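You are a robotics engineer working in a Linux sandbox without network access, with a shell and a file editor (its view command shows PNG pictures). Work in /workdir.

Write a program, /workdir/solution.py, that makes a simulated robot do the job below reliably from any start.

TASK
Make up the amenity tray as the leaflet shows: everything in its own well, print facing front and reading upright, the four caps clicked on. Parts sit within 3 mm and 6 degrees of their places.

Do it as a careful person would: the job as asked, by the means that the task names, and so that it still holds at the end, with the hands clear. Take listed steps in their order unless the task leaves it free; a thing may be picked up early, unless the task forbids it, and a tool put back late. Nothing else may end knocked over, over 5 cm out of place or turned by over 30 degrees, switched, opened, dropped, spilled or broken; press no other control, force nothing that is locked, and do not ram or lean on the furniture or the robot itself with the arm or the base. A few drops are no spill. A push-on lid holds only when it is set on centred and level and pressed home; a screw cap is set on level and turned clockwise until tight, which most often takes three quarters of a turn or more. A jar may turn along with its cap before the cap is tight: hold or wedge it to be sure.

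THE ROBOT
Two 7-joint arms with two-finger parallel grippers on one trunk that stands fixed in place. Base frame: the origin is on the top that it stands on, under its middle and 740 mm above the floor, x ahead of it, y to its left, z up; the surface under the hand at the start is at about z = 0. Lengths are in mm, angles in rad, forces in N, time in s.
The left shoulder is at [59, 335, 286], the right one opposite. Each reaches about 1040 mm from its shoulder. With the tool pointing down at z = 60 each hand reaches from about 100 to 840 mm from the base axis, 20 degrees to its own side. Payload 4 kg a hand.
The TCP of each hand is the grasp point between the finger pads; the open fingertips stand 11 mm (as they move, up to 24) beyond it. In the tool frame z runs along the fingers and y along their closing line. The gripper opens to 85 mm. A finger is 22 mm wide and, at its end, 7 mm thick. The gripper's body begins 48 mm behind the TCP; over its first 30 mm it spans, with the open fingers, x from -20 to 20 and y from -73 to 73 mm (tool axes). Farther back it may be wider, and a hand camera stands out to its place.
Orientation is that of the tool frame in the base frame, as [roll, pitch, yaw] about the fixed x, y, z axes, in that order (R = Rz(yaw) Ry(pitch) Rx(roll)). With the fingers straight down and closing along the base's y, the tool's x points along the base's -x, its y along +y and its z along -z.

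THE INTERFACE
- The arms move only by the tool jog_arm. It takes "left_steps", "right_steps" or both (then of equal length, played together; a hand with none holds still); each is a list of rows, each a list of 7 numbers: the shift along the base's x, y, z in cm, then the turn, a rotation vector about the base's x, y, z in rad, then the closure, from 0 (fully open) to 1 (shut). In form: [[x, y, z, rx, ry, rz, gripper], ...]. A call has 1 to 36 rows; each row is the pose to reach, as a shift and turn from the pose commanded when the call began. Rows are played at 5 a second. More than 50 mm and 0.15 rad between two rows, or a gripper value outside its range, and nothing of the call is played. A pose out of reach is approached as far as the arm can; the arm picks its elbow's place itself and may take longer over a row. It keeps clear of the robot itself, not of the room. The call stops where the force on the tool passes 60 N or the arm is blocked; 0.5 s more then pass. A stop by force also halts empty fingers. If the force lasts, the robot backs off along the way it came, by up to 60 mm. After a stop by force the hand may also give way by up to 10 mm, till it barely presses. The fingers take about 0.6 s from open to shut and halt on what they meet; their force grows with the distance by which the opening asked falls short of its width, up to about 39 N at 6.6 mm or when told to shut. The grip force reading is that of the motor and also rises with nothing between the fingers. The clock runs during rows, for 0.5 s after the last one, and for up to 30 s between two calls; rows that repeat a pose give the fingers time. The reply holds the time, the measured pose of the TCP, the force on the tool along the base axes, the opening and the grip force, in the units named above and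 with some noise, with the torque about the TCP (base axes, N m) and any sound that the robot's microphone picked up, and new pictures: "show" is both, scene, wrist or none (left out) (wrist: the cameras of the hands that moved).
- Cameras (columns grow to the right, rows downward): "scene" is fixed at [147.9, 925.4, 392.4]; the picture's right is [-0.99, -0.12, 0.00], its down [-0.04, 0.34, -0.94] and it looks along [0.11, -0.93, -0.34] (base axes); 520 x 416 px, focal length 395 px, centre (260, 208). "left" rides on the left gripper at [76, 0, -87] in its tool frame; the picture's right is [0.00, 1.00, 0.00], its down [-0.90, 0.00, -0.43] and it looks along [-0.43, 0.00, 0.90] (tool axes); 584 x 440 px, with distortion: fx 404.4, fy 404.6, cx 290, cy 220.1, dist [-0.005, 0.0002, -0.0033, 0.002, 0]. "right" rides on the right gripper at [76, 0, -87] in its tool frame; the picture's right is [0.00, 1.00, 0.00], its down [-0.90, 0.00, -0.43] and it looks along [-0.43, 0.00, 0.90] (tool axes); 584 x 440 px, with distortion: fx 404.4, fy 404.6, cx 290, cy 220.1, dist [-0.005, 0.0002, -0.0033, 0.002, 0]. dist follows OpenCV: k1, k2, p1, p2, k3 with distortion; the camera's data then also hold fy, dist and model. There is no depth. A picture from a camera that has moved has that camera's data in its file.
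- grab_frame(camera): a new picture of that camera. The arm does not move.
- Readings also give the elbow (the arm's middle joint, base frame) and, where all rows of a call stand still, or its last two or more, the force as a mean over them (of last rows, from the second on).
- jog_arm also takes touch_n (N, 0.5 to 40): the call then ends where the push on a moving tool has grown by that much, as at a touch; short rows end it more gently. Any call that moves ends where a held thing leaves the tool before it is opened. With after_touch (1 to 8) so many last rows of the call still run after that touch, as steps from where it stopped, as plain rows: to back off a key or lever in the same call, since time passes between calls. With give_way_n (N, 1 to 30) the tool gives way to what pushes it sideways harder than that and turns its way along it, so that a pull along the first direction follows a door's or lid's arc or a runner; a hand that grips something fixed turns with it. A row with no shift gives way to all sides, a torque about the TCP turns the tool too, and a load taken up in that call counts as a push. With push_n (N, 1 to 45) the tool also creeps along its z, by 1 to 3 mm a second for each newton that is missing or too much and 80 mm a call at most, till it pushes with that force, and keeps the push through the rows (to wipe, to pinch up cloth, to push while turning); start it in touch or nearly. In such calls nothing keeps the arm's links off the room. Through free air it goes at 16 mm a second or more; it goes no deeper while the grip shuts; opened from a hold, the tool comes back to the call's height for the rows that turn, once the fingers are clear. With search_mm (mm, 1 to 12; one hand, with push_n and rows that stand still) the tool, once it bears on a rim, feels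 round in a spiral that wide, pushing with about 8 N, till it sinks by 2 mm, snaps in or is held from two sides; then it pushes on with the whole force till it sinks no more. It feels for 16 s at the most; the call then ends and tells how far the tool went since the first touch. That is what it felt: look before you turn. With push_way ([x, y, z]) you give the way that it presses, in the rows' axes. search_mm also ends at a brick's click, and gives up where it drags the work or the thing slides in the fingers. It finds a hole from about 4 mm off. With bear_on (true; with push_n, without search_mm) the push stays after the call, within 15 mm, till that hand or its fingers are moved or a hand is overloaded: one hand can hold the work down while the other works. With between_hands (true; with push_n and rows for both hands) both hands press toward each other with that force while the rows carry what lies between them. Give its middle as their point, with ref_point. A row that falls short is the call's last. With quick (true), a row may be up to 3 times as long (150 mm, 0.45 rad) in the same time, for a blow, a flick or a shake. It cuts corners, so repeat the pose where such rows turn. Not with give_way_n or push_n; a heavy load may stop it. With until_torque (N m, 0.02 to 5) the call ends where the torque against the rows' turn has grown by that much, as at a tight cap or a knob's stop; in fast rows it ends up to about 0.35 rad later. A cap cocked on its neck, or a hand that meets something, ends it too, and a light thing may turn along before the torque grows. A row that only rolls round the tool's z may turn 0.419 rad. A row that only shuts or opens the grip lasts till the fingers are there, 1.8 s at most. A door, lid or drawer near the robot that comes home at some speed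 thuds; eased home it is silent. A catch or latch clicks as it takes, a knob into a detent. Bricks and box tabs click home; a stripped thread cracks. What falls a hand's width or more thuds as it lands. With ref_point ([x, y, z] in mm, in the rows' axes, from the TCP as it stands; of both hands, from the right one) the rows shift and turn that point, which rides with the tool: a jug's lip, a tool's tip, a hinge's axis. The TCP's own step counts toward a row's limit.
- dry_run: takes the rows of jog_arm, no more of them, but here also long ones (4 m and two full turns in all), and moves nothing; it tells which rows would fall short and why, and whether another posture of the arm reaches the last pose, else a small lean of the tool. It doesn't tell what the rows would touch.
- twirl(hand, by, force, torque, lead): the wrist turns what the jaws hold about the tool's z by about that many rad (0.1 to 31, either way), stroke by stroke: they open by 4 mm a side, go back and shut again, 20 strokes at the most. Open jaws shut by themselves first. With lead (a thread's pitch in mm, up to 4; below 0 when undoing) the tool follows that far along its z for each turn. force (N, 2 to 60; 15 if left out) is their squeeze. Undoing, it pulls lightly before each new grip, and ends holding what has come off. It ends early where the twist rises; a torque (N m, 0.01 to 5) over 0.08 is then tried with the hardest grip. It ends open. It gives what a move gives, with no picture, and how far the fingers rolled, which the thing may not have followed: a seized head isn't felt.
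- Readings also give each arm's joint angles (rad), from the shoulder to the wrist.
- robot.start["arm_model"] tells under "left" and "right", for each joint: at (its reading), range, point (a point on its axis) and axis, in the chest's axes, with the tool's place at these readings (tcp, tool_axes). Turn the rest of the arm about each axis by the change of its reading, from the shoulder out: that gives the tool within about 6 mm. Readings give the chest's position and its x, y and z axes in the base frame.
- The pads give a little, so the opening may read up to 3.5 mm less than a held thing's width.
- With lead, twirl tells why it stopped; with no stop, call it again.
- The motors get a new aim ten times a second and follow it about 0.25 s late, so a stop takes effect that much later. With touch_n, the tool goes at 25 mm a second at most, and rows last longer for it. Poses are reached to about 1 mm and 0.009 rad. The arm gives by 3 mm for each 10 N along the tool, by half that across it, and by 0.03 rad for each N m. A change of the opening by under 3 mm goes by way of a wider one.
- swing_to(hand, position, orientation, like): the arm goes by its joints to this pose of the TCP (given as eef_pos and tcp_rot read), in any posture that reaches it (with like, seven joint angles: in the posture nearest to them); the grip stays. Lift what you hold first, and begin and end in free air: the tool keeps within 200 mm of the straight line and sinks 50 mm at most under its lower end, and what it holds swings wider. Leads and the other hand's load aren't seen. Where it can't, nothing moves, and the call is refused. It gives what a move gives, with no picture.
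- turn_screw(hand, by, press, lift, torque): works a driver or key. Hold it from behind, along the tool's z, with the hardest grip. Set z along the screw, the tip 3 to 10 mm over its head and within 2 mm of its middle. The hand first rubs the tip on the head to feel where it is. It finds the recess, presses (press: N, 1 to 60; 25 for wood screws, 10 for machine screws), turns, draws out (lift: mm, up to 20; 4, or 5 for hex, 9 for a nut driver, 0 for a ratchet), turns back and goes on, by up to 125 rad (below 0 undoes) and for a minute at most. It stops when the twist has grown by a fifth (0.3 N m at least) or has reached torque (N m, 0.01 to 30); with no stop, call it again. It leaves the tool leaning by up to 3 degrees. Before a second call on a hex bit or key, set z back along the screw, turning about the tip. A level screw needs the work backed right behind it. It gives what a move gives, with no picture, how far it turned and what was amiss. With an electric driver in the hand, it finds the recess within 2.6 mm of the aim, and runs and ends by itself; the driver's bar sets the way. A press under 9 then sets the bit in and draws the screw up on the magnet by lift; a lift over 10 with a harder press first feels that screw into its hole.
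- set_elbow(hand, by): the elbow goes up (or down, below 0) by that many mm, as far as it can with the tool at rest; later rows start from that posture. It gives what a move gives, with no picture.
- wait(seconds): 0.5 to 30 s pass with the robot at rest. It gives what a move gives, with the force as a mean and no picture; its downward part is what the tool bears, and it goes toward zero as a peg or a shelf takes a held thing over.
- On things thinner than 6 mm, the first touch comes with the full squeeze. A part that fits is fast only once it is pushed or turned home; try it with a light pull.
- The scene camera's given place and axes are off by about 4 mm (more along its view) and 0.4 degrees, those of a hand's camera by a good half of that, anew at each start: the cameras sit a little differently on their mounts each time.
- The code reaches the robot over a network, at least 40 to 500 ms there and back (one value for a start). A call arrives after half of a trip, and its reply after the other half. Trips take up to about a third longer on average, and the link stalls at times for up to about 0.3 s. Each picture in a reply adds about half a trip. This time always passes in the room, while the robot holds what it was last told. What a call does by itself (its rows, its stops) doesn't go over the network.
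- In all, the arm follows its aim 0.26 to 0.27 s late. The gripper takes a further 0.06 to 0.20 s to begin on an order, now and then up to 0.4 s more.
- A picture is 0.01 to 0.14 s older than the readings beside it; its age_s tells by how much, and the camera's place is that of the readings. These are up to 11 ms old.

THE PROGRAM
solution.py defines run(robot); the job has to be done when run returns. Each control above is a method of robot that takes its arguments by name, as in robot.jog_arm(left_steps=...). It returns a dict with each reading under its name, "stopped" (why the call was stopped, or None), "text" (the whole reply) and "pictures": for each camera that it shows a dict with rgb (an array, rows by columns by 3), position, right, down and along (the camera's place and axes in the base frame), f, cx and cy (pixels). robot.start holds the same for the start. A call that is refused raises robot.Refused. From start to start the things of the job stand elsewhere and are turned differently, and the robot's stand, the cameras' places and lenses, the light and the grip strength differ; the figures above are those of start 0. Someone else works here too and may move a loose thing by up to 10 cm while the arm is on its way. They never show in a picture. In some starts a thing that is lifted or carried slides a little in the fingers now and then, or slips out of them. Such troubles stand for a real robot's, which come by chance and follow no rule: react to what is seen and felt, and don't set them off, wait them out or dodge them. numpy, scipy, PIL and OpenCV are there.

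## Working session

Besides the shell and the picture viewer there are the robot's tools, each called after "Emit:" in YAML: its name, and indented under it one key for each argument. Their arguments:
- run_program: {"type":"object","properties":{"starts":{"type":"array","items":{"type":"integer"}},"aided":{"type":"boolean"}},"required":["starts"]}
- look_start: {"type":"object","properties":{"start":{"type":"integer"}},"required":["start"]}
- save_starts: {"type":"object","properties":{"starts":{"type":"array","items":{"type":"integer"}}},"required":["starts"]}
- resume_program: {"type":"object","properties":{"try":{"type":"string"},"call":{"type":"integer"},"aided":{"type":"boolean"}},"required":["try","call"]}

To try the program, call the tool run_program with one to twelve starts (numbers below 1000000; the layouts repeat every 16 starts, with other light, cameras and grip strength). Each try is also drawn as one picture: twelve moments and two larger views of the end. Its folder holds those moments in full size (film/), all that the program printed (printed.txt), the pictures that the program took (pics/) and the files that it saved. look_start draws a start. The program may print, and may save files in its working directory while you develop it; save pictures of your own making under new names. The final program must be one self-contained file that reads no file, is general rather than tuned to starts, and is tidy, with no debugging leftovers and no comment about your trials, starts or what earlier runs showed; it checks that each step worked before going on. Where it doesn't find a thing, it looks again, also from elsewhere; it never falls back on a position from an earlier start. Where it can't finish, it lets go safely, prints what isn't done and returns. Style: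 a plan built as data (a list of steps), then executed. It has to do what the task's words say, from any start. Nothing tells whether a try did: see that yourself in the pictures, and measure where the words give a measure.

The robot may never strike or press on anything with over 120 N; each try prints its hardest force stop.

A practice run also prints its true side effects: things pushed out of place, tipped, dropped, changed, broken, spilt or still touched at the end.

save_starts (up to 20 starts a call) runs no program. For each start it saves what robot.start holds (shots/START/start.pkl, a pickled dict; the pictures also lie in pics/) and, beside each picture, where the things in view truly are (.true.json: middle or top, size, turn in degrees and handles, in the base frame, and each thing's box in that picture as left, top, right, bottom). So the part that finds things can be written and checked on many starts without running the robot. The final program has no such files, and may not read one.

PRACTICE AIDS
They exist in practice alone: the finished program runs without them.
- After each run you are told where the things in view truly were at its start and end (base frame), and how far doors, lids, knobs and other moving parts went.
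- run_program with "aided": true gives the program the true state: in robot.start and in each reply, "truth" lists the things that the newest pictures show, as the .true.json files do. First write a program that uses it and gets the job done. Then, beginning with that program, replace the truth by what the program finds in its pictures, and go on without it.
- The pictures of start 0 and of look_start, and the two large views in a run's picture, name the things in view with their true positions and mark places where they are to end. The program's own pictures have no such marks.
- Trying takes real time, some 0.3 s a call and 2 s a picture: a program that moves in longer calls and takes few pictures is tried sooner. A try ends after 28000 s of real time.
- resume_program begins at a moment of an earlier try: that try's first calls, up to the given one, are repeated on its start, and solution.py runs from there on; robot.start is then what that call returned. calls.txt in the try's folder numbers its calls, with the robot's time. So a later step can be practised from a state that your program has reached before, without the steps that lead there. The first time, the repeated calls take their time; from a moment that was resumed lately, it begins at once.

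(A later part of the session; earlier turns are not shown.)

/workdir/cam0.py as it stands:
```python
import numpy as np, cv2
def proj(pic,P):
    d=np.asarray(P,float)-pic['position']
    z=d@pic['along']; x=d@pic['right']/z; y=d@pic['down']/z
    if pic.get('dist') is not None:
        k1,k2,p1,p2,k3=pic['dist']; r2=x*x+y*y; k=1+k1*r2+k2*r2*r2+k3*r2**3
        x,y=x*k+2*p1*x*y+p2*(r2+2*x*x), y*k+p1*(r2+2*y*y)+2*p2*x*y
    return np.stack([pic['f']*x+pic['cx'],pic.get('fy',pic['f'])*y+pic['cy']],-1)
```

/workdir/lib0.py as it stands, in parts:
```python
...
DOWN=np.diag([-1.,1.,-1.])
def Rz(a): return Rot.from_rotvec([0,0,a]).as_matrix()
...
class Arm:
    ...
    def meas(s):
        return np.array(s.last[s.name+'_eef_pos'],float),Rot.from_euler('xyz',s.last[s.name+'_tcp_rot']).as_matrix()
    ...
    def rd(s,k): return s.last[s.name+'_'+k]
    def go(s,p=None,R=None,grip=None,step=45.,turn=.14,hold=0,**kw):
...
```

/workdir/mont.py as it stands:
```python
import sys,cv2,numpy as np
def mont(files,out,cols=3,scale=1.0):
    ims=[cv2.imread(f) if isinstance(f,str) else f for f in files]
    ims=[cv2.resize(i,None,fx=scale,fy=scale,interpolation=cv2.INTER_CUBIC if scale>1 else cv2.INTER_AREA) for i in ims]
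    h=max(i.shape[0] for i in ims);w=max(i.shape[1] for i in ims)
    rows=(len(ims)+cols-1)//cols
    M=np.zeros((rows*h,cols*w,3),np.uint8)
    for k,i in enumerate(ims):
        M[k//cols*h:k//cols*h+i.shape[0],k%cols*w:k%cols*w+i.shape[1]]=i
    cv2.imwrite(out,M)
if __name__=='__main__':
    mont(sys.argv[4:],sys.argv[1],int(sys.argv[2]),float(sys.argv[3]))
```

Emit:
run_program:
  starts: [2]

```text
start 2: the program ran to its end; ended at 86 s after 59 calls; force stops 0; side effects: none; picture: runs/004_start2/film.png
truly, at the start (base frame, mm): amenity tray middle [320.0, -100.0, 9.0], turned -90.0 degrees; little shampoo bottle middle [304.0, 151.0, 36.0], turned 33.0 degrees; little conditioner bottle middle [479.0, -14.0, 36.0], turned -87.0 degrees; little bath gel bottle middle [413.0, 140.0, 36.0], turned -105.0 degrees; little body lotion bottle middle [162.0, -57.0, 36.0], turned 64.0 degrees; tooth glass middle [532.0, -442.0, 43.0], turned -173.0 degrees; tooth glass middle [109.0, -420.0, 43.0], turned 178.0 degrees; blue dental kit middle [576.0, 182.0, 13.0], turned -161.0 degrees; white dental kit middle [581.0, 358.0, 13.0], turned 152.0 degrees; shower cap box middle [361.0, -376.0, 28.0], turned 124.0 degrees; cotton pads box middle [360.0, -499.0, 28.0], turned -84.0 degrees; china soap dish middle [274.0, -386.0, 13.0], turned -29.0 degrees; yellow soap middle [439.0, -394.0, 11.0], turned 91.0 degrees; welcome card middle [483.0, -176.0, 38.0], turned -99.0 degrees; little black cap middle [244.0, 162.0, 8.0], turned -35.0 degrees; little black cap middle [280.0, 297.0, 8.0], turned 111.0 degrees
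truly, at the end (base frame, mm): amenity tray middle [320.0, -100.0, 9.0], turned -90.0 degrees; little shampoo bottle middle [304.0, 151.0, 36.0], turned 33.0 degrees; little conditioner bottle middle [479.0, -14.0, 36.0], turned -87.0 degrees; little bath gel bottle middle [413.0, 140.0, 36.0], turned -105.0 degrees; little body lotion bottle middle [162.0, -57.0, 36.0], turned 64.0 degrees; tooth glass middle [532.0, -442.0, 43.0], turned -173.0 degrees; tooth glass middle [109.0, -420.0, 43.0], turned 178.0 degrees; blue dental kit middle [576.0, 182.0, 13.0], turned -161.0 degrees; white dental kit middle [581.0, 358.0, 13.0], turned 152.0 degrees; shower cap box middle [361.0, -376.0, 28.0], turned 124.0 degrees; cotton pads box middle [360.0, -499.0, 28.0], turned -84.0 degrees; china soap dish middle [274.0, -386.0, 13.0], turned -29.0 degrees; yellow soap middle [439.0, -394.0, 11.0], turned 91.0 degrees; welcome card middle [483.0, -176.0, 38.0], turned -99.0 degrees; little black cap middle [244.0, 162.0, 8.0], turned -35.0 degrees; little black cap middle [280.0, 297.0, 8.0], turned 111.0 degrees
02  -0.0006] 7.9 [0.2, 0.2, -0.1]
4 [0.7 0.3 0.4] [-0.0036 -0.007   0.0006] 8.9 [-0.1, 0.6, 0.2]
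5 [-0.5 -0.5 -0.9] [-0.0006  0.002  -0.0004] 10.0 [-0.5, 0.0, -0.1]
down [-0.5 -0.6  4.9] [ 0.0096  0.     -0.0006]
down [-0.6 -0.6 10.8] [ 0.0096  0.     -0.0006]
down [-0.2  0.3 14.8] [ 0.0076  0.     -0.0006]
down [-0.1  0.1 19.8] [ 0.0096  0.     -0.0006]
0 [-0.1  0.   1.2] [ 0.0009  0.0017 -0.0014] 18.3 [0.0, 1.1, 0.2]
1 [0.2 0.1 1. ] [ 0.002  -0.0003 -0.0024] 19.6 [0.6, -0.1, -0.5]
2 [ 0.   0.1 -0.3] [ 0.002  -0.0003 -0.0024] 20.6 [-0.5, -0.3, 0.5]
3 [ 0.   0.2 -0.2] [-0.0071  0.0011  0.0056] 21.7 [0.0, 0.2, -0.4]
4 [ 0.   0.2 -0.2] [ 0.002  -0.0004 -0.0024] 22.7 [0.5, 0.0, 0.5]
5 [ 0.  -0.9  1.3] [ 0.002  -0.0004 -0.0024] 23.8 [0.0, 0.5, 0.4]
down [-0.2  0.1  3.5] [ 0.002  -0.0005  0.0056]
down [-0.4  0.7  8.9] [ 0.002  -0.0005  0.0056]
down [ 0.5  0.5 13.7] [ 0.002  -0.0005  0.0056]
down [ 0.   0.1 18.2] [ 0.002  -0.0005  0.0056]
0 [-1.5  0.4 -1.1] [-0.0022  0.0034  0.0066] 30.7 [0.6, -0.5, -0.2]
1 [-1.5  0.4 -0.9] [-0.0001  0.0016 -0.0024] 32.0 [-0.6, -0.7, 0.6]
2 [ 0.7 -0.4  0.3] [-0.0001  0.0016 -0.0024] 33.1 [1.3, 0.5, -0.3]
3 [ 0.5 -0.3  0.2] [-0.0001  0.0016  0.0056] 34.2 [-0.4, -0.4, -0.3]
4 [-0.2  1.   0.2] [-0.0035 -0.0069 -0.0024] 35.2 [0.4, -0.5, -0.1]
5 [ 0.2 -0.4  0.3] [-0.0001  0.0016 -0.0004] 36.3 [0.3, 0.0, -0.7]
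down [ 0.2 -0.3  5.9] [-0.0021  0.0014 -0.0024]
down [ 1.1 -0.3 10.5] [-0.0001  0.0016 -0.0024]
down [ 0.9 -0.1 16.2] [-0.0021  0.0014 -0.0024]
down [ 0.1  0.1 21.5] [-0.0001  0.0016 -0.0024]
(array([-0.6, -0.2,  0.6]), array([ 0.0004, -0.005 ,  0.0016])) [-0.22, 0.22, -1.246, 1.969, 0.237, 1.11, 2.018] 44.8
(array([-0.6,  0. , -0.2]), array([ 0.0008,  0.0019, -0.0036])) [0.002, 0.452, -0.766, 2.155, 0.482, 0.709, 1.346] 47.0
(array([ 0.4, -1.6, -0.2]), array([ 0.002 ,  0.0036, -0.0026])) [0.321, 0.347, -0.616, 1.887, 0.234, 0.981, 0.529] 49.6
(array([-0.7, -0.5, -0.5]), array([ 0.0005, -0.0009, -0.0006])) [0.403, 0.346, -0.253, 1.749, 0.096, 1.059, -0.546] 53.0
(array([ 1.6, -1.1, -1.6]), array([-0.0005,  0.002 , -0.0026])) [0.599, 0.522, -0.323, 1.929, 0.237, 0.73, -0.52] 55.0
(array([ 0. , -0.6,  0. ]), array([ 0.0022, -0.0016,  0.0007])) [-0.995, 1.515, -1.834, 1.538, 0.209, 1.543, 2.744]
0.1 76.4 0.0 68.9
0.2 68.3 0.0 70.2
0.3 59.1 0.0 71.8
0.4 51.3 0.0 73.1
0.5 42.0 0.0 74.4
0.6 34.0 0.0 75.6
0.7 25.0 0.0 77.3
0.8 17.4 0.1 78.6
0.9 8.5 0.1 80.0
1 0.0 17.2 81.3
dict_keys(['stopped', 'text', 'taken', 'pictures', 'L']) taken
```

```bash
cd /workdir; head -c 5500 runs/004*/printed.txt;  python3 mont.py v/m.png 2 1.5 $(ls runs/004*/pics/*right.png | tail -4)
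```

```text
{'stopped': None, 'text': 'right hand would fall short: row 2, 3, 4 (row 2: joint 4 at its end (1 is at the shoulder); short by 182.0 mm and 0.0 rad; another posture of the arm reaches the last pose)', 'right hand would fall short': 'row 2, 3, 4 (row 2: joint 4 at its end (1 is at the shoulder); short by 182.0 mm and 0.0 rad; another posture of the arm reaches the last pose)', 'pictures': {}}
{'stopped': None, 'text': 'every row is in reach', 'every row is in reach': '', 'pictures': {}}
0 [-0.1  0.2  1.6] [-0.0004  0.002  -0.0006] 4.4 [0.1, -0.1, -1.2]
1 [-0.5  0.4  1.4] [-0.0004  0.002  -0.0006] 5.7 [0.3, -0.1, 0.4]
2 [ 0.4  0.2 -1. ] [-0.0004  0.002  -0.0006] 6.8 [0.1, -0.2, 0.4]
3 [ 0.2 -0.7  0.2] [-0.0004  0.002  -0.0006] 7.9 [0.2, 0.2, -0.1]
4 [0.7 0.3 0.4] [-0.0036 -0.007   0.0006] 8.9 [-0.1, 0.6, 0.2]
5 [-0.5 -0.5 -0.9] [-0.0006  0.002  -0.0004] 10.0 [-0.5, 0.0, -0.1]
down [-0.5 -0.6  4.9] [ 0.0096  0.     -0.0006]
down [-0.6 -0.6 10.8] [ 0.0096  0.     -0.0006]
down [-0.2  0.3 14.8] [ 0.0076  0.     -0.0006]
down [-0.1  0.1 19.8] [ 0.0096  0.     -0.0006]
0 [-0.1  0.   1.2] [ 0.0009  0.0017 -0.0014] 18.3 [0.0, 1.1, 0.2]
1 [0.2 0.1 1. ] [ 0.002  -0.0003 -0.0024] 19.6 [0.6, -0.1, -0.5]
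2 [ 0.   0.1 -0.3] [ 0.002  -0.0003 -0.0024] 20.6 [-0.5, -0.3, 0.5]
3 [ 0.   0.2 -0.2] [-0.0071  0.0011  0.0056] 21.7 [0.0, 0.2, -0.4]
4 [ 0.   0.2 -0.2] [ 0.002  -0.0004 -0.0024] 22.7 [0.5, 0.0, 0.5]
5 [ 0.  -0.9  1.3] [ 0.002  -0.0004 -0.0024] 23.8 [0.0, 0.5, 0.4]
down [-0.2  0.1  3.5] [ 0.002  -0.0005  0.0056]
down [-0.4  0.7  8.9] [ 0.002  -0.0005  0.0056]
down [ 0.5  0.5 13.7] [ 0.002  -0.0005  0.0056]
down [ 0.   0.1 18.2] [ 0.002  -0.0005  0.0056]
0 [-1.5  0.4 -1.1] [-0.0022  0.0034  0.0066] 30.7 [0.6, -0.5, -0.2]
1 [-1.5  0.4 -0.9] [-0.0001  0.0016 -0.0024] 32.0 [-0.6, -0.7, 0.6]
2 [ 0.7 -0.4  0.3] [-0.0001  0.0016 -0.0024] 33.1 [1.3, 0.5, -0.3]
3 [ 0.5 -0.3  0.2] [-0.0001  0.0016  0.0056] 34.2 [-0.4, -0.4, -0.3]
4 [-0.2  1.   0.2] [-0.0035 -0.0069 -0.0024] 35.2 [0.4, -0.5, -0.1]
5 [ 0.2 -0.4  0.3] [-0.0001  0.0016 -0.0004] 36.3 [0.3, 0.0, -0.7]
down [ 0.2 -0.3  5.9] [-0.0021  0.0014 -0.0024]
down [ 1.1 -0.3 10.5] [-0.0001  0.0016 -0.0024]
down [ 0.9 -0.1 16.2] [-0.0021  0.0014 -0.0024]
down [ 0.1  0.1 21.5] [-0.0001  0.0016 -0.0024]
(array([-0.6, -0.2,  0.6]), array([ 0.0004, -0.005 ,  0.0016])) [-0.22, 0.22, -1.246, 1.969, 0.237, 1.11, 2.018] 44.8
(array([-0.6,  0. , -0.2]), array([ 0.0008,  0.0019, -0.0036])) [0.002, 0.452, -0.766, 2.155, 0.482, 0.709, 1.346] 47.0
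(array([ 0.4, -1.6, -0.2]), array([ 0.002 ,  0.0036, -0.0026])) [0.321, 0.347, -0.616, 1.887, 0.234, 0.981, 0.529] 49.6
(array([-0.7, -0.5, -0.5]), array([ 0.0005, -0.0009, -0.0006])) [0.403, 0.346, -0.253, 1.749, 0.096, 1.059, -0.546] 53.0
(array([ 1.6, -1.1, -1.6]), array([-0.0005,  0.002 , -0.0026])) [0.599, 0.522, -0.323, 1.929, 0.237, 0.73, -0.52] 55.0
(array([ 0. , -0.6,  0. ]), array([ 0.0022, -0.0016,  0.0007])) [-0.995, 1.515, -1.834, 1.538, 0.209, 1.543, 2.744]
0.1 76.4 0.0 68.9
0.2 68.3 0.0 70.2
0.3 59.1 0.0 71.8
0.4 51.3 0.0 73.1
0.5 42.0 0.0 74.4
0.6 34.0 0.0 75.6
0.7 25.0 0.0 77.3
0.8 17.4 0.1 78.6
0.9 8.5 0.1 80.0
1 0.0 17.2 81.3
dict_keys(['stopped', 'text', 'taken', 'pictures', 'L']) taken
```

View /workdir/v/m.png

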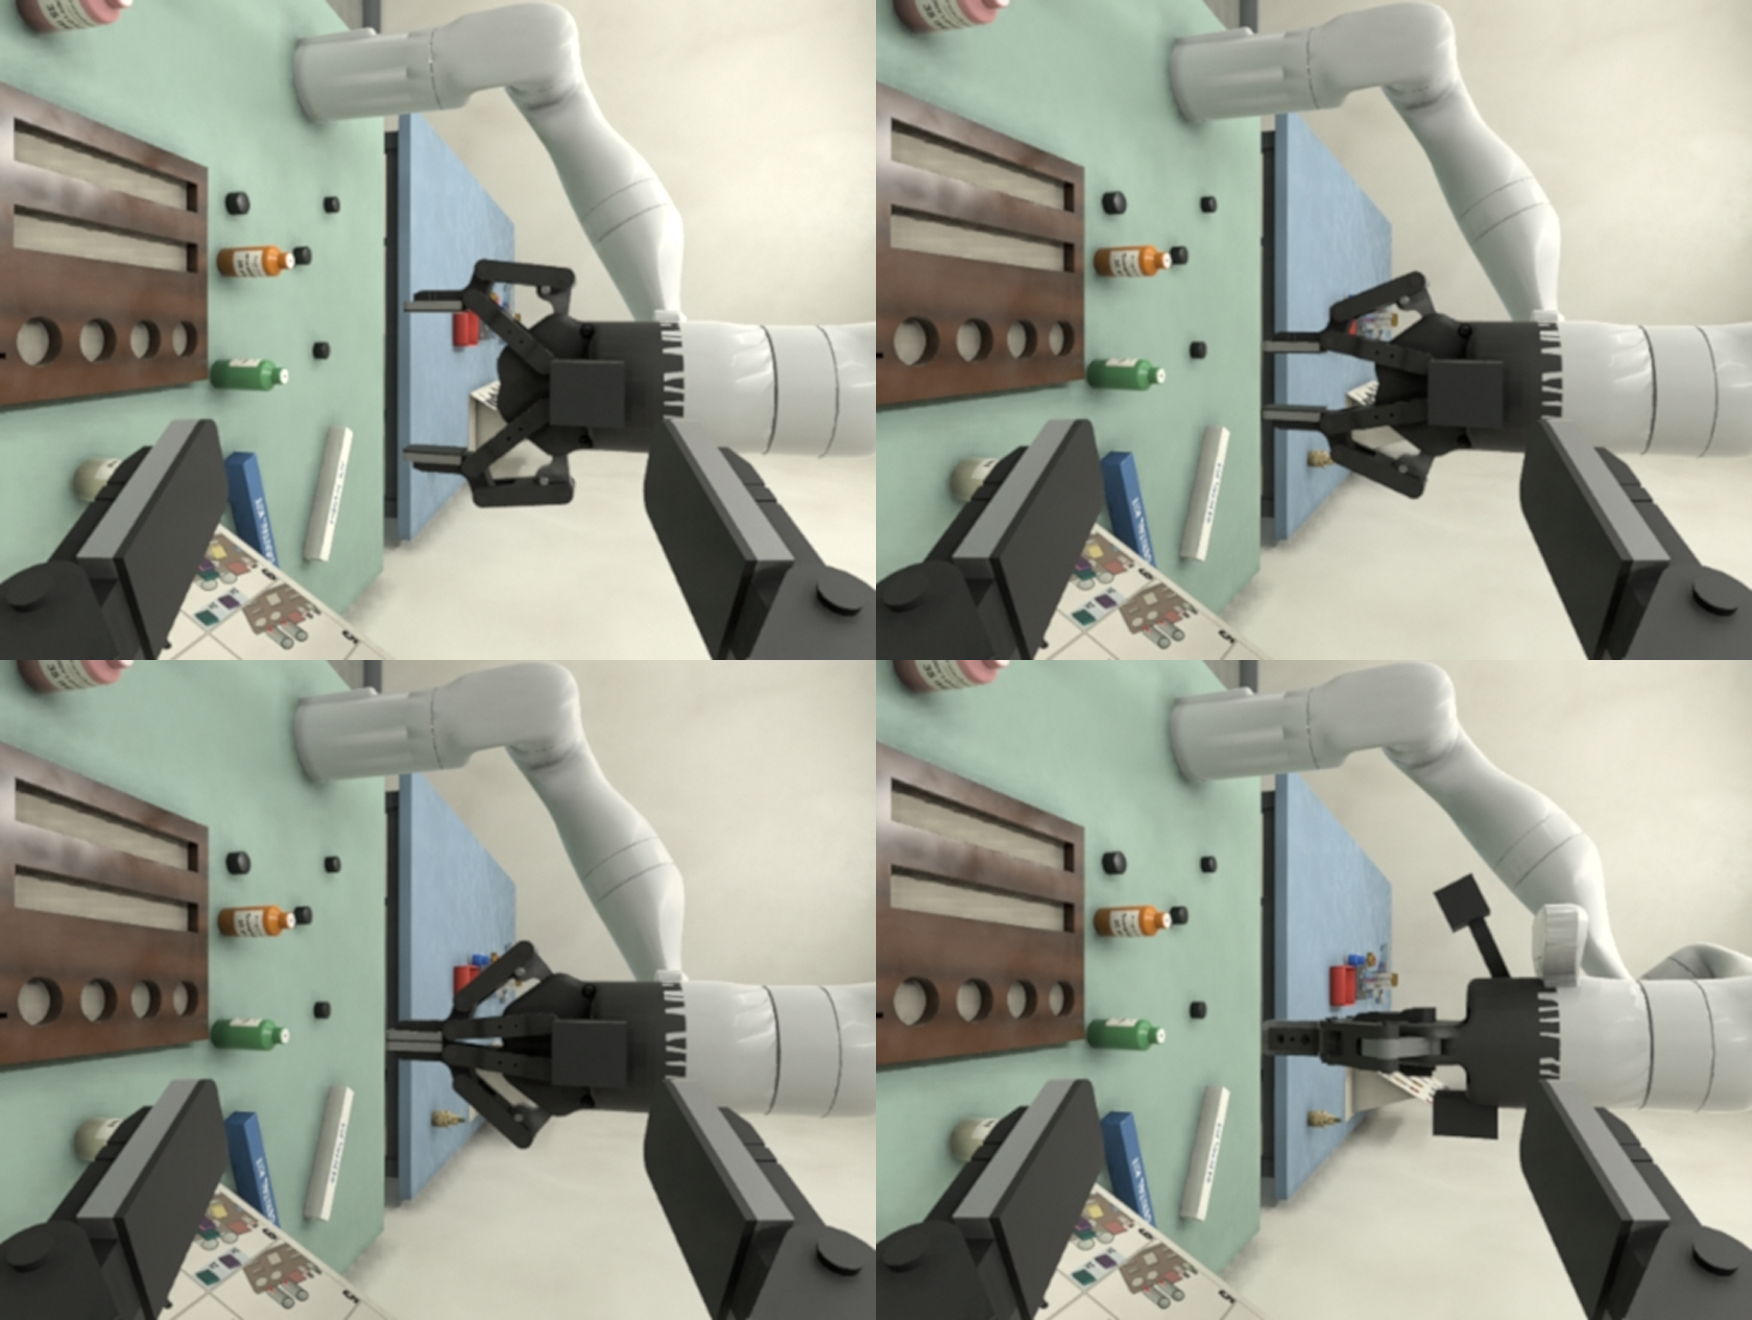

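```bash
cd /workdir; cat > e3.py <<'E'
def run(robot):
    L=Arm(robot,'left');A=Arm(robot,'right')
    out=[]
    def rec(tag):
        p,R=A.meas(); out.append((tag,A.p.copy(),A.R.copy(),p,R,A.rd('joint angles')))
    A.go([380,-150,150],Rz(-.4)@DOWN); rec('go')
    for i in range(8): A.go(); rec('still')
    for ax in range(3):
        for i in range(20): A.go(A.p+np.eye(3)[ax]*.25); rec('xyz'[ax])
    for i in range(10): A.go(A.p-np.eye(3)[0]*.25); rec('-x')
    for ax in range(3):
        for i in range(12): A.go(None,Rot.from_rotvec(np.eye(3)[ax]*.002).as_matrix()@A.R); rec('r'+'xyz'[ax])
    for i in range(10): A.go(A.p-[0,0,2],touch_n=5); rec('touch')
    for i in range(4): A.go(A.p+[.25,0,0],touch_n=5); rec('touchx')
    pickle.dump(out,open('out.pkl','wb'))
E
cat lib0.py e3.py > solution.py
```

```text
(no output)
```

Emit:
run_program:
  starts: [2]
  aided: true

```text
start 2: the program ran to its end; ended at 137 s after 129 calls; force stops 0; side effects: none; picture: runs/005_start2/film.png
truly, at the start (base frame, mm): amenity tray middle [320.0, -100.0, 9.0], turned -90.0 degrees; little shampoo bottle middle [304.0, 151.0, 36.0], turned 33.0 degrees; little conditioner bottle middle [479.0, -14.0, 36.0], turned -87.0 degrees; little bath gel bottle middle [413.0, 140.0, 36.0], turned -105.0 degrees; little body lotion bottle middle [162.0, -57.0, 36.0], turned 64.0 degrees; tooth glass middle [532.0, -442.0, 43.0], turned -173.0 degrees; tooth glass middle [109.0, -420.0, 43.0], turned 178.0 degrees; blue dental kit middle [576.0, 182.0, 13.0], turned -161.0 degrees; white dental kit middle [581.0, 358.0, 13.0], turned 152.0 degrees; shower cap box middle [361.0, -376.0, 28.0], turned 124.0 degrees; cotton pads box middle [360.0,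 -499.0, 28.0], turned -84.0 degrees; china soap dish middle [274.0, -386.0, 13.0], turned -29.0 degrees; yellow soap middle [439.0, -394.0, 11.0], turned 91.0 degrees; welcome card middle [483.0, -176.0, 38.0], turned -99.0 degrees; little black cap middle [244.0, 162.0, 8.0], turned -35.0 degrees; little black cap middle [280.0, 297.0, 8.0], turned 111.0 degrees
truly, at the end (base frame, mm): amenity tray middle [320.0, -100.0, 9.0], turned -90.0 degrees; little shampoo bottle middle [304.0, 151.0, 36.0], turned 33.0 degrees; little conditioner bottle middle [479.0, -14.0, 36.0], turned -87.0 degrees; little bath gel bottle middle [413.0, 140.0, 36.0], turned -105.0 degrees; little body lotion bottle middle [162.0, -57.0, 36.0], turned 64.0 degrees; tooth glass middle [109.0, -420.0, 43.0], turned 178.0 degrees; blue dental kit middle [576.0, 182.0, 13.0], turned -161.0 degrees; white dental kit middle [581.0, 358.0, 13.0], turned 152.0 degrees; shower cap box middle [361.0, -376.0, 28.0], turned 124.0 degrees; cotton pads box middle [360.0, -499.0, 28.0], turned -84.0 degrees; china soap dish middle [274.0, -386.0, 13.0], turned -29.0 degrees; yellow soap middle [439.0, -394.0, 11.0], turned 91.0 degrees; welcome card middle [483.0, -176.0, 38.0], turned -99.0 degrees; little black cap middle [244.0, 162.0, 8.0], turned -35.0 degrees; little black cap middle [280.0, 297.0, 8.0], turned 111.0 degrees; little black cap middle [202.0, 380.0, 8.0], turned 119.0 degrees
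```

```bash
cd /workdir; python3 - <<'E'
import pickle,glob,numpy as np
from lib0 import *
np.set_printoptions(suppress=True,precision=2,linewidth=200)
for tag,cp,cR,p,R,q in pickle.load(open(glob.glob('runs/005*/out.pkl')[0],'rb')):
    B=Rz(-.4)@DOWN
    f=lambda a:' '.join('%.1f'%x for x in a)
    print(tag,f(cp-[380,-150,150]) if tag[0]!='r' else f(Rot.from_matrix(cR@B.T).as_rotvec()*1000),'|',f(p-[380,-150,150]),'|',' '.join('%.0f'%x for x in Rot.from_matrix(R@B.T).as_rotvec()*1000))
E
```

```text
go 0.0 0.0 0.0 | 0.3 -0.7 -0.2 | -4 -1 0
still 0.0 0.0 0.0 | 0.6 -1.2 0.2 | -2 -1 2
still 0.0 0.0 0.0 | 0.6 -1.2 0.2 | -2 -1 2
still 0.0 0.0 0.0 | 0.6 -1.2 0.2 | -2 -1 2
still 0.0 0.0 0.0 | 0.6 -1.2 0.2 | -2 -1 2
still 0.0 0.0 0.0 | 0.6 -1.2 0.2 | -2 -1 2
still 0.0 0.0 0.0 | 0.6 -1.2 0.2 | -2 -1 2
still 0.0 0.0 0.0 | 0.6 -1.2 0.2 | -2 -1 2
still 0.0 0.0 0.0 | 0.6 -1.2 0.2 | -2 -1 2
x 0.2 0.0 0.0 | 0.6 -1.2 0.2 | -2 -1 2
x 0.5 0.0 0.0 | 0.6 -1.2 0.2 | -2 -1 2
x 0.8 0.0 0.0 | 0.8 -0.2 0.1 | -2 -1 2
x 1.0 0.0 0.0 | 0.8 -0.1 -1.2 | -2 -1 2
x 1.2 0.0 0.0 | 0.8 -0.2 -1.1 | -2 -1 2
x 1.5 0.0 0.0 | 1.1 -0.3 -0.2 | -2 -1 2
x 1.8 0.0 0.0 | 2.0 -0.2 -1.0 | -2 -1 2
x 2.0 0.0 0.0 | 2.0 -0.3 -0.9 | -2 -1 2
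x 2.2 0.0 0.0 | 2.0 -0.5 0.1 | -2 -1 2
x 2.5 0.0 0.0 | 2.0 -0.4 0.0 | -2 -1 2
x 2.8 0.0 0.0 | 2.0 -0.4 0.0 | -2 -1 2
x 3.0 0.0 0.0 | 2.0 -0.4 0.0 | -2 -1 2
x 3.2 0.0 0.0 | 2.0 -0.4 0.0 | -2 -1 2
x 3.5 0.0 0.0 | 2.0 -0.4 0.0 | -2 -1 2
x 3.8 0.0 0.0 | 3.0 0.5 0.1 | -2 -1 2
x 4.0 0.0 0.0 | 3.1 0.5 0.1 | -2 -1 2
x 4.2 0.0 0.0 | 3.1 0.5 0.1 | -2 -1 2
x 4.5 0.0 0.0 | 3.1 0.5 0.1 | -2 -1 2
x 4.8 0.0 0.0 | 4.2 0.1 -0.2 | -2 -1 2
x 5.0 0.0 0.0 | 3.2 0.4 -1.1 | -1 -2 2
y 5.0 0.2 0.0 | 3.2 0.3 -1.1 | -2 -1 2
y 5.0 0.5 0.0 | 3.2 0.3 -1.1 | -2 -1 2
y 5.0 0.8 0.0 | 4.1 0.1 -0.2 | -2 -1 2
y 5.0 1.0 0.0 | 2.9 0.4 -0.4 | -2 -1 2
y 5.0 1.2 0.0 | 3.0 0.3 -0.4 | -2 -1 2
y 5.0 1.5 0.0 | 3.0 0.3 -0.4 | -2 -1 2
y 5.0 1.8 0.0 | 3.4 1.3 -0.3 | -2 -1 2
y 5.0 2.0 0.0 | 3.3 1.3 -0.3 | -2 -1 2
y 5.0 2.2 0.0 | 3.6 2.2 -0.1 | -2 -1 2
y 5.0 2.5 0.0 | 3.5 2.1 -0.1 | -2 -1 2
y 5.0 2.8 0.0 | 3.6 2.2 -0.1 | -2 -1 2
y 5.0 3.0 0.0 | 3.6 2.2 -0.1 | -2 -1 2
y 5.0 3.2 0.0 | 3.6 2.2 -0.1 | -2 -1 2
y 5.0 3.5 0.0 | 3.6 2.1 -0.1 | -2 -1 2
y 5.0 3.8 0.0 | 3.6 3.2 -0.4 | -3 -3 2
y 5.0 4.0 0.0 | 3.5 3.2 -0.5 | -2 -1 2
y 5.0 4.2 0.0 | 3.6 3.2 -0.4 | -2 -1 2
y 5.0 4.5 0.0 | 3.6 3.2 -0.4 | -2 -1 2
y 5.0 4.8 0.0 | 3.5 3.2 -0.5 | -2 -1 2
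y 5.0 5.0 0.0 | 3.9 4.3 -0.5 | -2 -1 2
z 5.0 5.0 0.2 | 3.8 4.3 0.6 | -2 -1 2
z 5.0 5.0 0.5 | 3.8 4.3 0.5 | -2 -1 2
z 5.0 5.0 0.8 | 3.8 4.3 0.5 | -2 -1 2
z 5.0 5.0 1.0 | 3.8 4.3 0.5 | -2 -1 2
z 5.0 5.0 1.2 | 4.0 4.3 1.4 | -2 -1 2
z 5.0 5.0 1.5 | 3.9 4.3 1.3 | -2 -1 2
z 5.0 5.0 1.8 | 3.9 4.3 1.3 | -2 -1 2
z 5.0 5.0 2.0 | 2.5 3.5 1.3 | -2 -1 2
z 5.0 5.0 2.2 | 2.6 3.5 1.4 | -2 -1 2
z 5.0 5.0 2.5 | 2.6 3.5 1.4 | -2 -1 2
z 5.0 5.0 2.8 | 3.7 3.3 1.7 | -2 -1 2
z 5.0 5.0 3.0 | 3.6 3.3 1.6 | -2 -1 2
z 5.0 5.0 3.2 | 3.6 3.3 1.6 | -2 -1 2
z 5.0 5.0 3.5 | 3.6 3.4 2.6 | -2 -1 2
z 5.0 5.0 3.8 | 3.6 3.4 2.5 | -2 -1 2
z 5.0 5.0 4.0 | 3.9 4.4 2.5 | -3 -3 2
z 5.0 5.0 4.2 | 3.8 4.4 2.4 | -2 -1 2
z 5.0 5.0 4.5 | 3.9 4.1 3.4 | -1 -2 2
z 5.0 5.0 4.8 | 3.9 4.1 3.3 | -2 -1 2
z 5.0 5.0 5.0 | 3.9 4.1 3.3 | -2 -1 2
-x 4.8 5.0 5.0 | 3.9 4.1 3.3 | -2 -1 2
-x 4.5 5.0 5.0 | 3.9 4.1 3.3 | -2 -1 2
-x 4.2 5.0 5.0 | 3.9 4.1 3.3 | -2 -1 2
-x 4.0 5.0 5.0 | 2.7 3.2 4.3 | -2 -1 2
-x 3.8 5.0 5.0 | 2.8 3.3 4.3 | -2 -1 2
-x 3.5 5.0 5.0 | 2.8 3.3 4.3 | -2 -1 2
-x 3.2 5.0 5.0 | 2.8 3.3 4.3 | -2 -1 2
-x 3.0 5.0 5.0 | 1.6 3.7 4.4 | -2 -1 2
-x 2.8 5.0 5.0 | 1.7 3.7 4.5 | -2 -1 2
-x 2.5 5.0 5.0 | 1.7 3.7 4.4 | -2 -1 2
rx 2.0 -0.0 -0.0 | 1.7 3.7 4.5 | -2 -1 2
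rx 4.0 -0.0 0.0 | 1.7 3.7 4.5 | -2 -1 2
rx 6.0 -0.0 -0.0 | 1.4 3.7 3.0 | 6 -3 1
rx 8.0 -0.0 -0.0 | 1.4 3.7 3.0 | 6 -3 1
rx 10.0 -0.0 -0.0 | 1.4 3.7 3.0 | 6 -3 1
rx 12.0 -0.0 -0.0 | 1.8 4.6 3.1 | 6 -3 1
rx 14.0 -0.0 0.0 | 2.5 4.4 4.0 | 16 4 2
rx 16.0 0.0 0.0 | 2.5 4.4 4.0 | 16 4 2
rx 18.0 -0.0 0.0 | 2.5 4.4 4.0 | 16 4 2
rx 20.0 0.0 0.0 | 2.5 4.4 4.0 | 16 4 2
rx 22.0 0.0 0.0 | 1.2 3.8 3.5 | 16 4 2
rx 24.0 0.0 0.0 | 1.8 4.0 3.5 | 25 1 1
ry 24.0 2.0 -0.0 | 1.9 4.0 3.5 | 25 1 1
ry 24.0 4.0 -0.0 | 1.9 4.0 3.5 | 25 1 1
ry 24.0 6.0 -0.1 | 1.9 4.0 3.5 | 25 1 1
ry 24.0 8.0 -0.1 | 2.0 4.0 3.6 | 27 9 2
ry 24.0 10.0 -0.1 | 1.8 4.1 3.6 | 27 9 2
ry 24.0 12.0 -0.1 | 1.8 4.1 3.6 | 27 9 2
ry 24.0 14.0 -0.2 | 1.8 4.1 3.6 | 27 9 2
ry 24.0 16.0 -0.2 | 1.8 4.1 3.6 | 27 9 2
ry 24.0 18.0 -0.2 | 1.9 3.9 3.8 | 20 20 2
ry 24.0 20.0 -0.2 | 1.9 3.9 3.8 | 20 20 2
ry 24.0 22.0 -0.3 | 1.9 3.9 3.8 | 20 20 2
ry 24.0 24.0 -0.3 | 1.9 3.9 3.8 | 20 20 2
rz 24.0 24.0 1.7 | 1.9 3.9 3.8 | 20 20 2
rz 24.0 24.0 3.7 | 1.9 3.9 3.8 | 20 20 2
rz 23.9 24.1 5.7 | 1.9 3.9 3.8 | 20 20 2
rz 23.9 24.1 7.7 | 1.9 3.9 3.8 | 20 20 2
rz 23.9 24.1 9.7 | 1.9 3.9 3.8 | 22 19 10
rz 23.9 24.1 11.7 | 1.9 3.9 3.8 | 20 20 10
rz 23.8 24.2 13.7 | 1.9 3.9 3.8 | 20 20 10
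rz 23.8 24.2 15.7 | 1.9 3.9 3.8 | 20 20 10
rz 23.8 24.2 17.7 | 1.9 3.9 3.8 | 20 20 10
rz 23.8 24.2 19.7 | 1.9 3.9 3.8 | 22 19 19
rz 23.7 24.3 21.7 | 1.9 4.0 3.8 | 20 20 19
rz 23.7 24.3 23.7 | 1.9 4.0 3.8 | 20 20 19
touch 2.5 5.0 3.0 | 1.6 4.1 1.7 | 20 22 19
touch 2.5 5.0 1.0 | 1.6 4.0 -0.5 | 20 20 19
touch 2.5 5.0 -1.0 | 1.9 4.0 -1.4 | 20 20 19
touch 2.5 5.0 -3.0 | 2.1 3.9 -3.7 | 20 20 19
touch 2.5 5.0 -5.0 | 2.1 3.8 -6.1 | 20 20 19
touch 2.5 5.0 -7.0 | 1.2 4.1 -7.2 | 20 20 19
touch 2.5 5.0 -9.0 | 1.6 4.3 -10.4 | 20 22 19
touch 2.5 5.0 -11.0 | 1.6 4.3 -11.4 | 20 20 19
touch 2.5 5.0 -13.0 | 1.4 4.4 -13.7 | 22 19 19
touch 2.5 5.0 -15.0 | 1.8 4.2 -15.8 | 20 20 19
touchx 2.8 5.0 -15.0 | 1.8 4.2 -15.6 | 22 19 19
touchx 3.0 5.0 -15.0 | 1.8 4.2 -15.7 | 22 19 19
touchx 3.2 5.0 -15.0 | 2.7 4.2 -15.8 | 20 20 19
touchx 3.5 5.0 -15.0 | 2.6 4.2 -15.8 | 20 20 19
```

```bash
cd /workdir
cat > /tmp/cal.py <<'E'
import pickle,glob,sys
sys.path.insert(0,'/workdir')
from lib0 import *
from scipy.optimize import least_squares
from scipy.ndimage import map_coordinates, gaussian_filter1d
np.set_printoptions(suppress=True,precision=3,linewidth=200)
def T(R,p): M=np.eye(4);M[:3,:3]=R;M[:3,3]=p;return M
def tw(x): return T(Rot.from_rotvec(x[3:]).as_matrix(),x[:3])
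def camT(pic): return T(Rot.from_matrix(np.c_[pic['right'],pic['down'],pic['along']]).as_matrix(),pic['position'])
def mount(r,h):
    M=np.linalg.inv(T(Rot.from_euler('xyz',r[h+'_tcp_rot']).as_matrix(),r[h+'_eef_pos']))@camT(r['pictures'][h]); return np.r_[M[:3,3],Rot.from_matrix(M[:3,:3]).as_rotvec()]
for s in range(4):
    st=pickle.load(open(f'shots/{s}/start.pkl','rb')); print(mount(st,'left'),mount(st,'right'))
rs=pickle.load(open('runs/003_start2/out.pkl','rb'))[-3:]+pickle.load(open('runs/004_start2/out.pkl','rb'))[:5]
for r in rs[:4]: print(mount(r,'right'))
pics=[r['pictures']['right'] for r in rs]
def proj(pic,C,P):
    d=(P-C[:3,3])@C[:3,:3]; x=d[...,0]/d[...,2];y=d[...,1]/d[...,2]
    k1,k2,p1,p2,k3=pic['dist']; r2=x*x+y*y; k=1+k1*r2+k2*r2*r2
    x,y=x*k+2*p1*x*y+p2*(r2+2*x*x), y*k+p1*(r2+2*y*y)+2*p2*x*y
    return np.stack([pic['f']*x+pic['cx'],pic['fy']*y+pic['cy']],-1)
shapes=[('r',0,0,400,190),('r',-100,-12,171.6,25.6),('r',-100,-64,171.6,25.6),('r',55,-42,57.6,77.6),('r',150,-18,53.6,21.6),('r',150,-68,53.6,21.6),('r',20,66,57.6,3.6)]+[('c',u,58,31.6,31.6) for u in(-170,-124,-78,-32)]+[('c',u,50,57.6,57.6) for u in (85,157)]
P=[];N=[];I=[]
for i,(k,u,v,a,b) in enumerate(shapes):
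    if k=='c':
        for t in np.arange(24)/24*2*np.pi: n=np.array([np.cos(t),np.sin(t),0]);P.append([u,v,18]+n*a/2);N.append(n);I.append(i)
    else:
        for sg in(-1,1):
            for t in np.arange(-a/2+3,a/2-2,4): P.append([u+t,v+sg*b/2,18]);N.append([0,sg,0]);I.append(i)
            for t in (np.arange(-b/2+3,b/2-2,4) if b>5 else [0]): P.append([u+sg*a/2,v+t,18]);N.append([sg,0,0]);I.append(i)
P=np.array(P);N=np.array(N,float);I=np.array(I)
def world(x,P): return P@Rz(x[2]).T+[x[0],x[1],0]
x=np.r_[317.5,-99,-np.pi/2,np.zeros(6)]
for R in (5,3,2,2):
    obs=[]
    for pic in pics:
        C=camT(pic)@tw(x[3:9]); q=proj(pic,C,world(x,P)); t=proj(pic,C,world(x,P+np.cross([0,0,.1],N)))-q
        n=np.c_[t[:,1],-t[:,0]];n/=np.linalg.norm(n,axis=1)[:,None]
        ok=(q[:,0]>8)&(q[:,0]<575)&(q[:,1]>8)&(q[:,1]<431)&~((q[:,1]>270)&(abs(q[:,0]-290)>130))
        s=np.arange(-R-2,R+2.01,.25); Q=(q[:,None]+s[:,None]*n[:,None]).astype(np.float32)
        pr=cv2.remap(pic['rgb'].astype(np.float32),Q[...,0],Q[...,1],cv2.INTER_CUBIC)
        g=np.linalg.norm(gaussian_filter1d(pr,2.5,axis=1,order=1),axis=2)*4
        k=g[:,8:-8].argmax(1)+8; a=np.arange(len(k)); ok&=(k>8)&(k<len(s)-9)&(g[a,k]>6)
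        off=s[k]+.125*(g[a,k-1]-g[a,k+1])/(g[a,k-1]-2*g[a,k]+g[a,k+1]-1e-9)
        obs.append((pic,ok,(q+off[:,None]*n)[ok],n[ok]))
    def res(x,PP=P):
        return np.concatenate([((proj(pic,camT(pic)@tw(x[3:9]),world(x,PP[ok]))-q)*n).sum(1) for pic,ok,q,n in obs])
    sol=least_squares(res,x,loss='cauchy',f_scale=.3,x_scale='jac'); x=sol.x
    print(x,len(sol.fun),np.median(abs(sol.fun)))
for o in list(obs):
    full=obs; obs=[o]; s1=least_squares(lambda y:res(np.r_[y,x[3:]]),x[:3],loss='cauchy',f_scale=.3); print('view',(s1.x-x[:3])*[1,1,1000],np.median(abs(s1.fun))); obs=full
def res2(y):
    d=y[9:].reshape(-1,4); PP=P.copy(); PP[:,:2]+=d[I,:2]+N[:,:2]*d[I,2:]/2
    return np.r_[res(y[:9],PP),d[0,:2]*100]
sol=least_squares(res2,np.r_[x,np.zeros(4*len(shapes))],loss='cauchy',f_scale=.3,x_scale='jac'); print(sol.x[:9],np.median(abs(sol.fun)))
for s,d in zip(shapes,sol.x[9:].reshape(-1,4)): print(np.array(s[1:])+d)
E
python3 /tmp/cal.py
```

```text
[ 76.5     0.49  -87.2    -0.349  -0.35    1.542] [ 74.7    -0.695 -86.2    -0.349  -0.349   1.543]
[ 75.301  -0.629 -86.8    -0.35   -0.35    1.543] [ 75.9     1.134 -86.1    -0.351  -0.349   1.541]
[ 75.2     0.246 -87.1    -0.346  -0.349   1.542] [ 76.627   0.381 -86.653  -0.347  -0.347   1.543]
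[ 76.499   0.474 -87.3    -0.349  -0.348   1.542] [ 74.699  -0.893 -86.101  -0.349  -0.347   1.541]
[ 76.303   0.287 -86.074  -0.349  -0.348   1.542]
[ 76.166   0.56  -86.249  -0.347  -0.347   1.542]
[ 76.033   0.199 -86.204  -0.348  -0.347   1.543]
[ 76.47   -0.242 -86.384  -0.348  -0.347   1.541]
[318.893 -99.465  -1.573   0.508   0.782  -0.827  -0.002  -0.003   0.002] 3511 0.28370901747342014
[318.907 -99.467  -1.573   0.404   0.843  -0.788  -0.002  -0.003   0.003] 3636 0.24705143804652435
[318.909 -99.471  -1.573   0.405   0.844  -0.796  -0.002  -0.003   0.003] 3666 0.2342233691034911
[318.91  -99.471  -1.573   0.404   0.845  -0.795  -0.002  -0.003   0.003] 3668 0.23450437932893015
view [ 0.049 -0.012  0.281] 0.15460984801270766
view [ 0.525  0.096 -0.181] 0.2166665940297165
view [-0.063 -0.026 -0.82 ] 0.20216546988958028
view [-0.365 -0.155 -1.087] 0.25102997469938115
view [-0.094 -0.144 -0.28 ] 0.22549143277280617
view [0.097 0.093 0.14 ] 0.19178338197552716
view [-0.099  0.001 -0.487] 0.19596989660347472
view [ 0.02   0.09  -0.252] 0.24309482952324887
[318.916 -99.452  -1.573   0.449   0.886  -0.644  -0.002  -0.003   0.003] 0.19033593560691342
[ -0.      0.    399.743 189.889]
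[-99.846 -12.004 171.859  25.846]
[-99.934 -63.912 171.678  25.826]
[ 55.133 -41.911  57.997  78.001]
[149.986 -17.77   53.822  21.877]
[150.016 -67.834  53.742  21.952]
[20.087 65.96  57.315  3.475]
[-169.823   58.01    31.785   31.781]
[-123.967   58.037   31.721   32.067]
[-77.929  58.085  31.795  31.974]
[-32.011  57.943  31.75   31.578]
[84.884 50.092 57.818 57.493]
[156.918  50.083  57.777  57.639]
```

```bash
cd /workdir; python3 - <<'E'
import pickle,cv2,numpy as np
from cam0 import *
from mont import mont
out=pickle.load(open('runs/004_start2/out.pkl','rb'))
def rect(pic,o,a,b,ar,br,S,step=20):
    u,v=np.meshgrid(np.arange(ar[0]*S,ar[1]*S)/S,np.arange(br[0]*S,br[1]*S)/S)
    q=proj(pic,np.array(o)+u[...,None]*np.array(a)+v[...,None]*np.array(b)).astype(np.float32)
    im=cv2.remap(pic['rgb'],q[...,0],q[...,1],cv2.INTER_CUBIC)[...,::-1].copy(); g=im.copy()
    for x in range(ar[0],ar[1],step): X=int((x-ar[0])*S); cv2.line(g,(X,0),(X,9999),(0,255,255)); cv2.putText(im,str(x),(X,12),0,.35,(0,0,255))
    for y in range(br[0],br[1],step): Y=int((y-br[0])*S); cv2.line(g,(0,Y),(9999,Y),(0,255,255)); cv2.putText(im,str(y),(0,Y),0,.35,(0,0,255))
    return cv2.addWeighted(im,.8,g,.2,0)
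p,R=out[-2]['L'];ims=[]
for r in out[-4:-2]: ims.append(rect(r['pictures']['right'],p+R[:,0]*8,R[:,1],R[:,2],(-80,80),(-180,40),2.5))
p,R=out[-1]['L']; ims.append(rect(out[-1]['pictures']['right'],p,R[:,0],R[:,2],(-60,120),(-180,40),2.5))
st=lambda s:pickle.load(open(f'shots/{s}/start.pkl','rb'))['pictures']['scene']
ims.append(rect(st(11),[0,0,0],[1,0,0],[0,0,-1],(-200,160),(-400,40),1.25,40))
ims.append(rect(st(15),[0,0,75],[0,-1,0],[-1,0,0],(-160,200),(-200,240),1.25,40))
ims.append(rect(st(11),[600-7,-321,0],[1,-.035,0],[0,0,-1],(-160,200),(-400,40),1.25,40))
mont(ims,'v/m.png',3)
E
```

```text
(no output)
```

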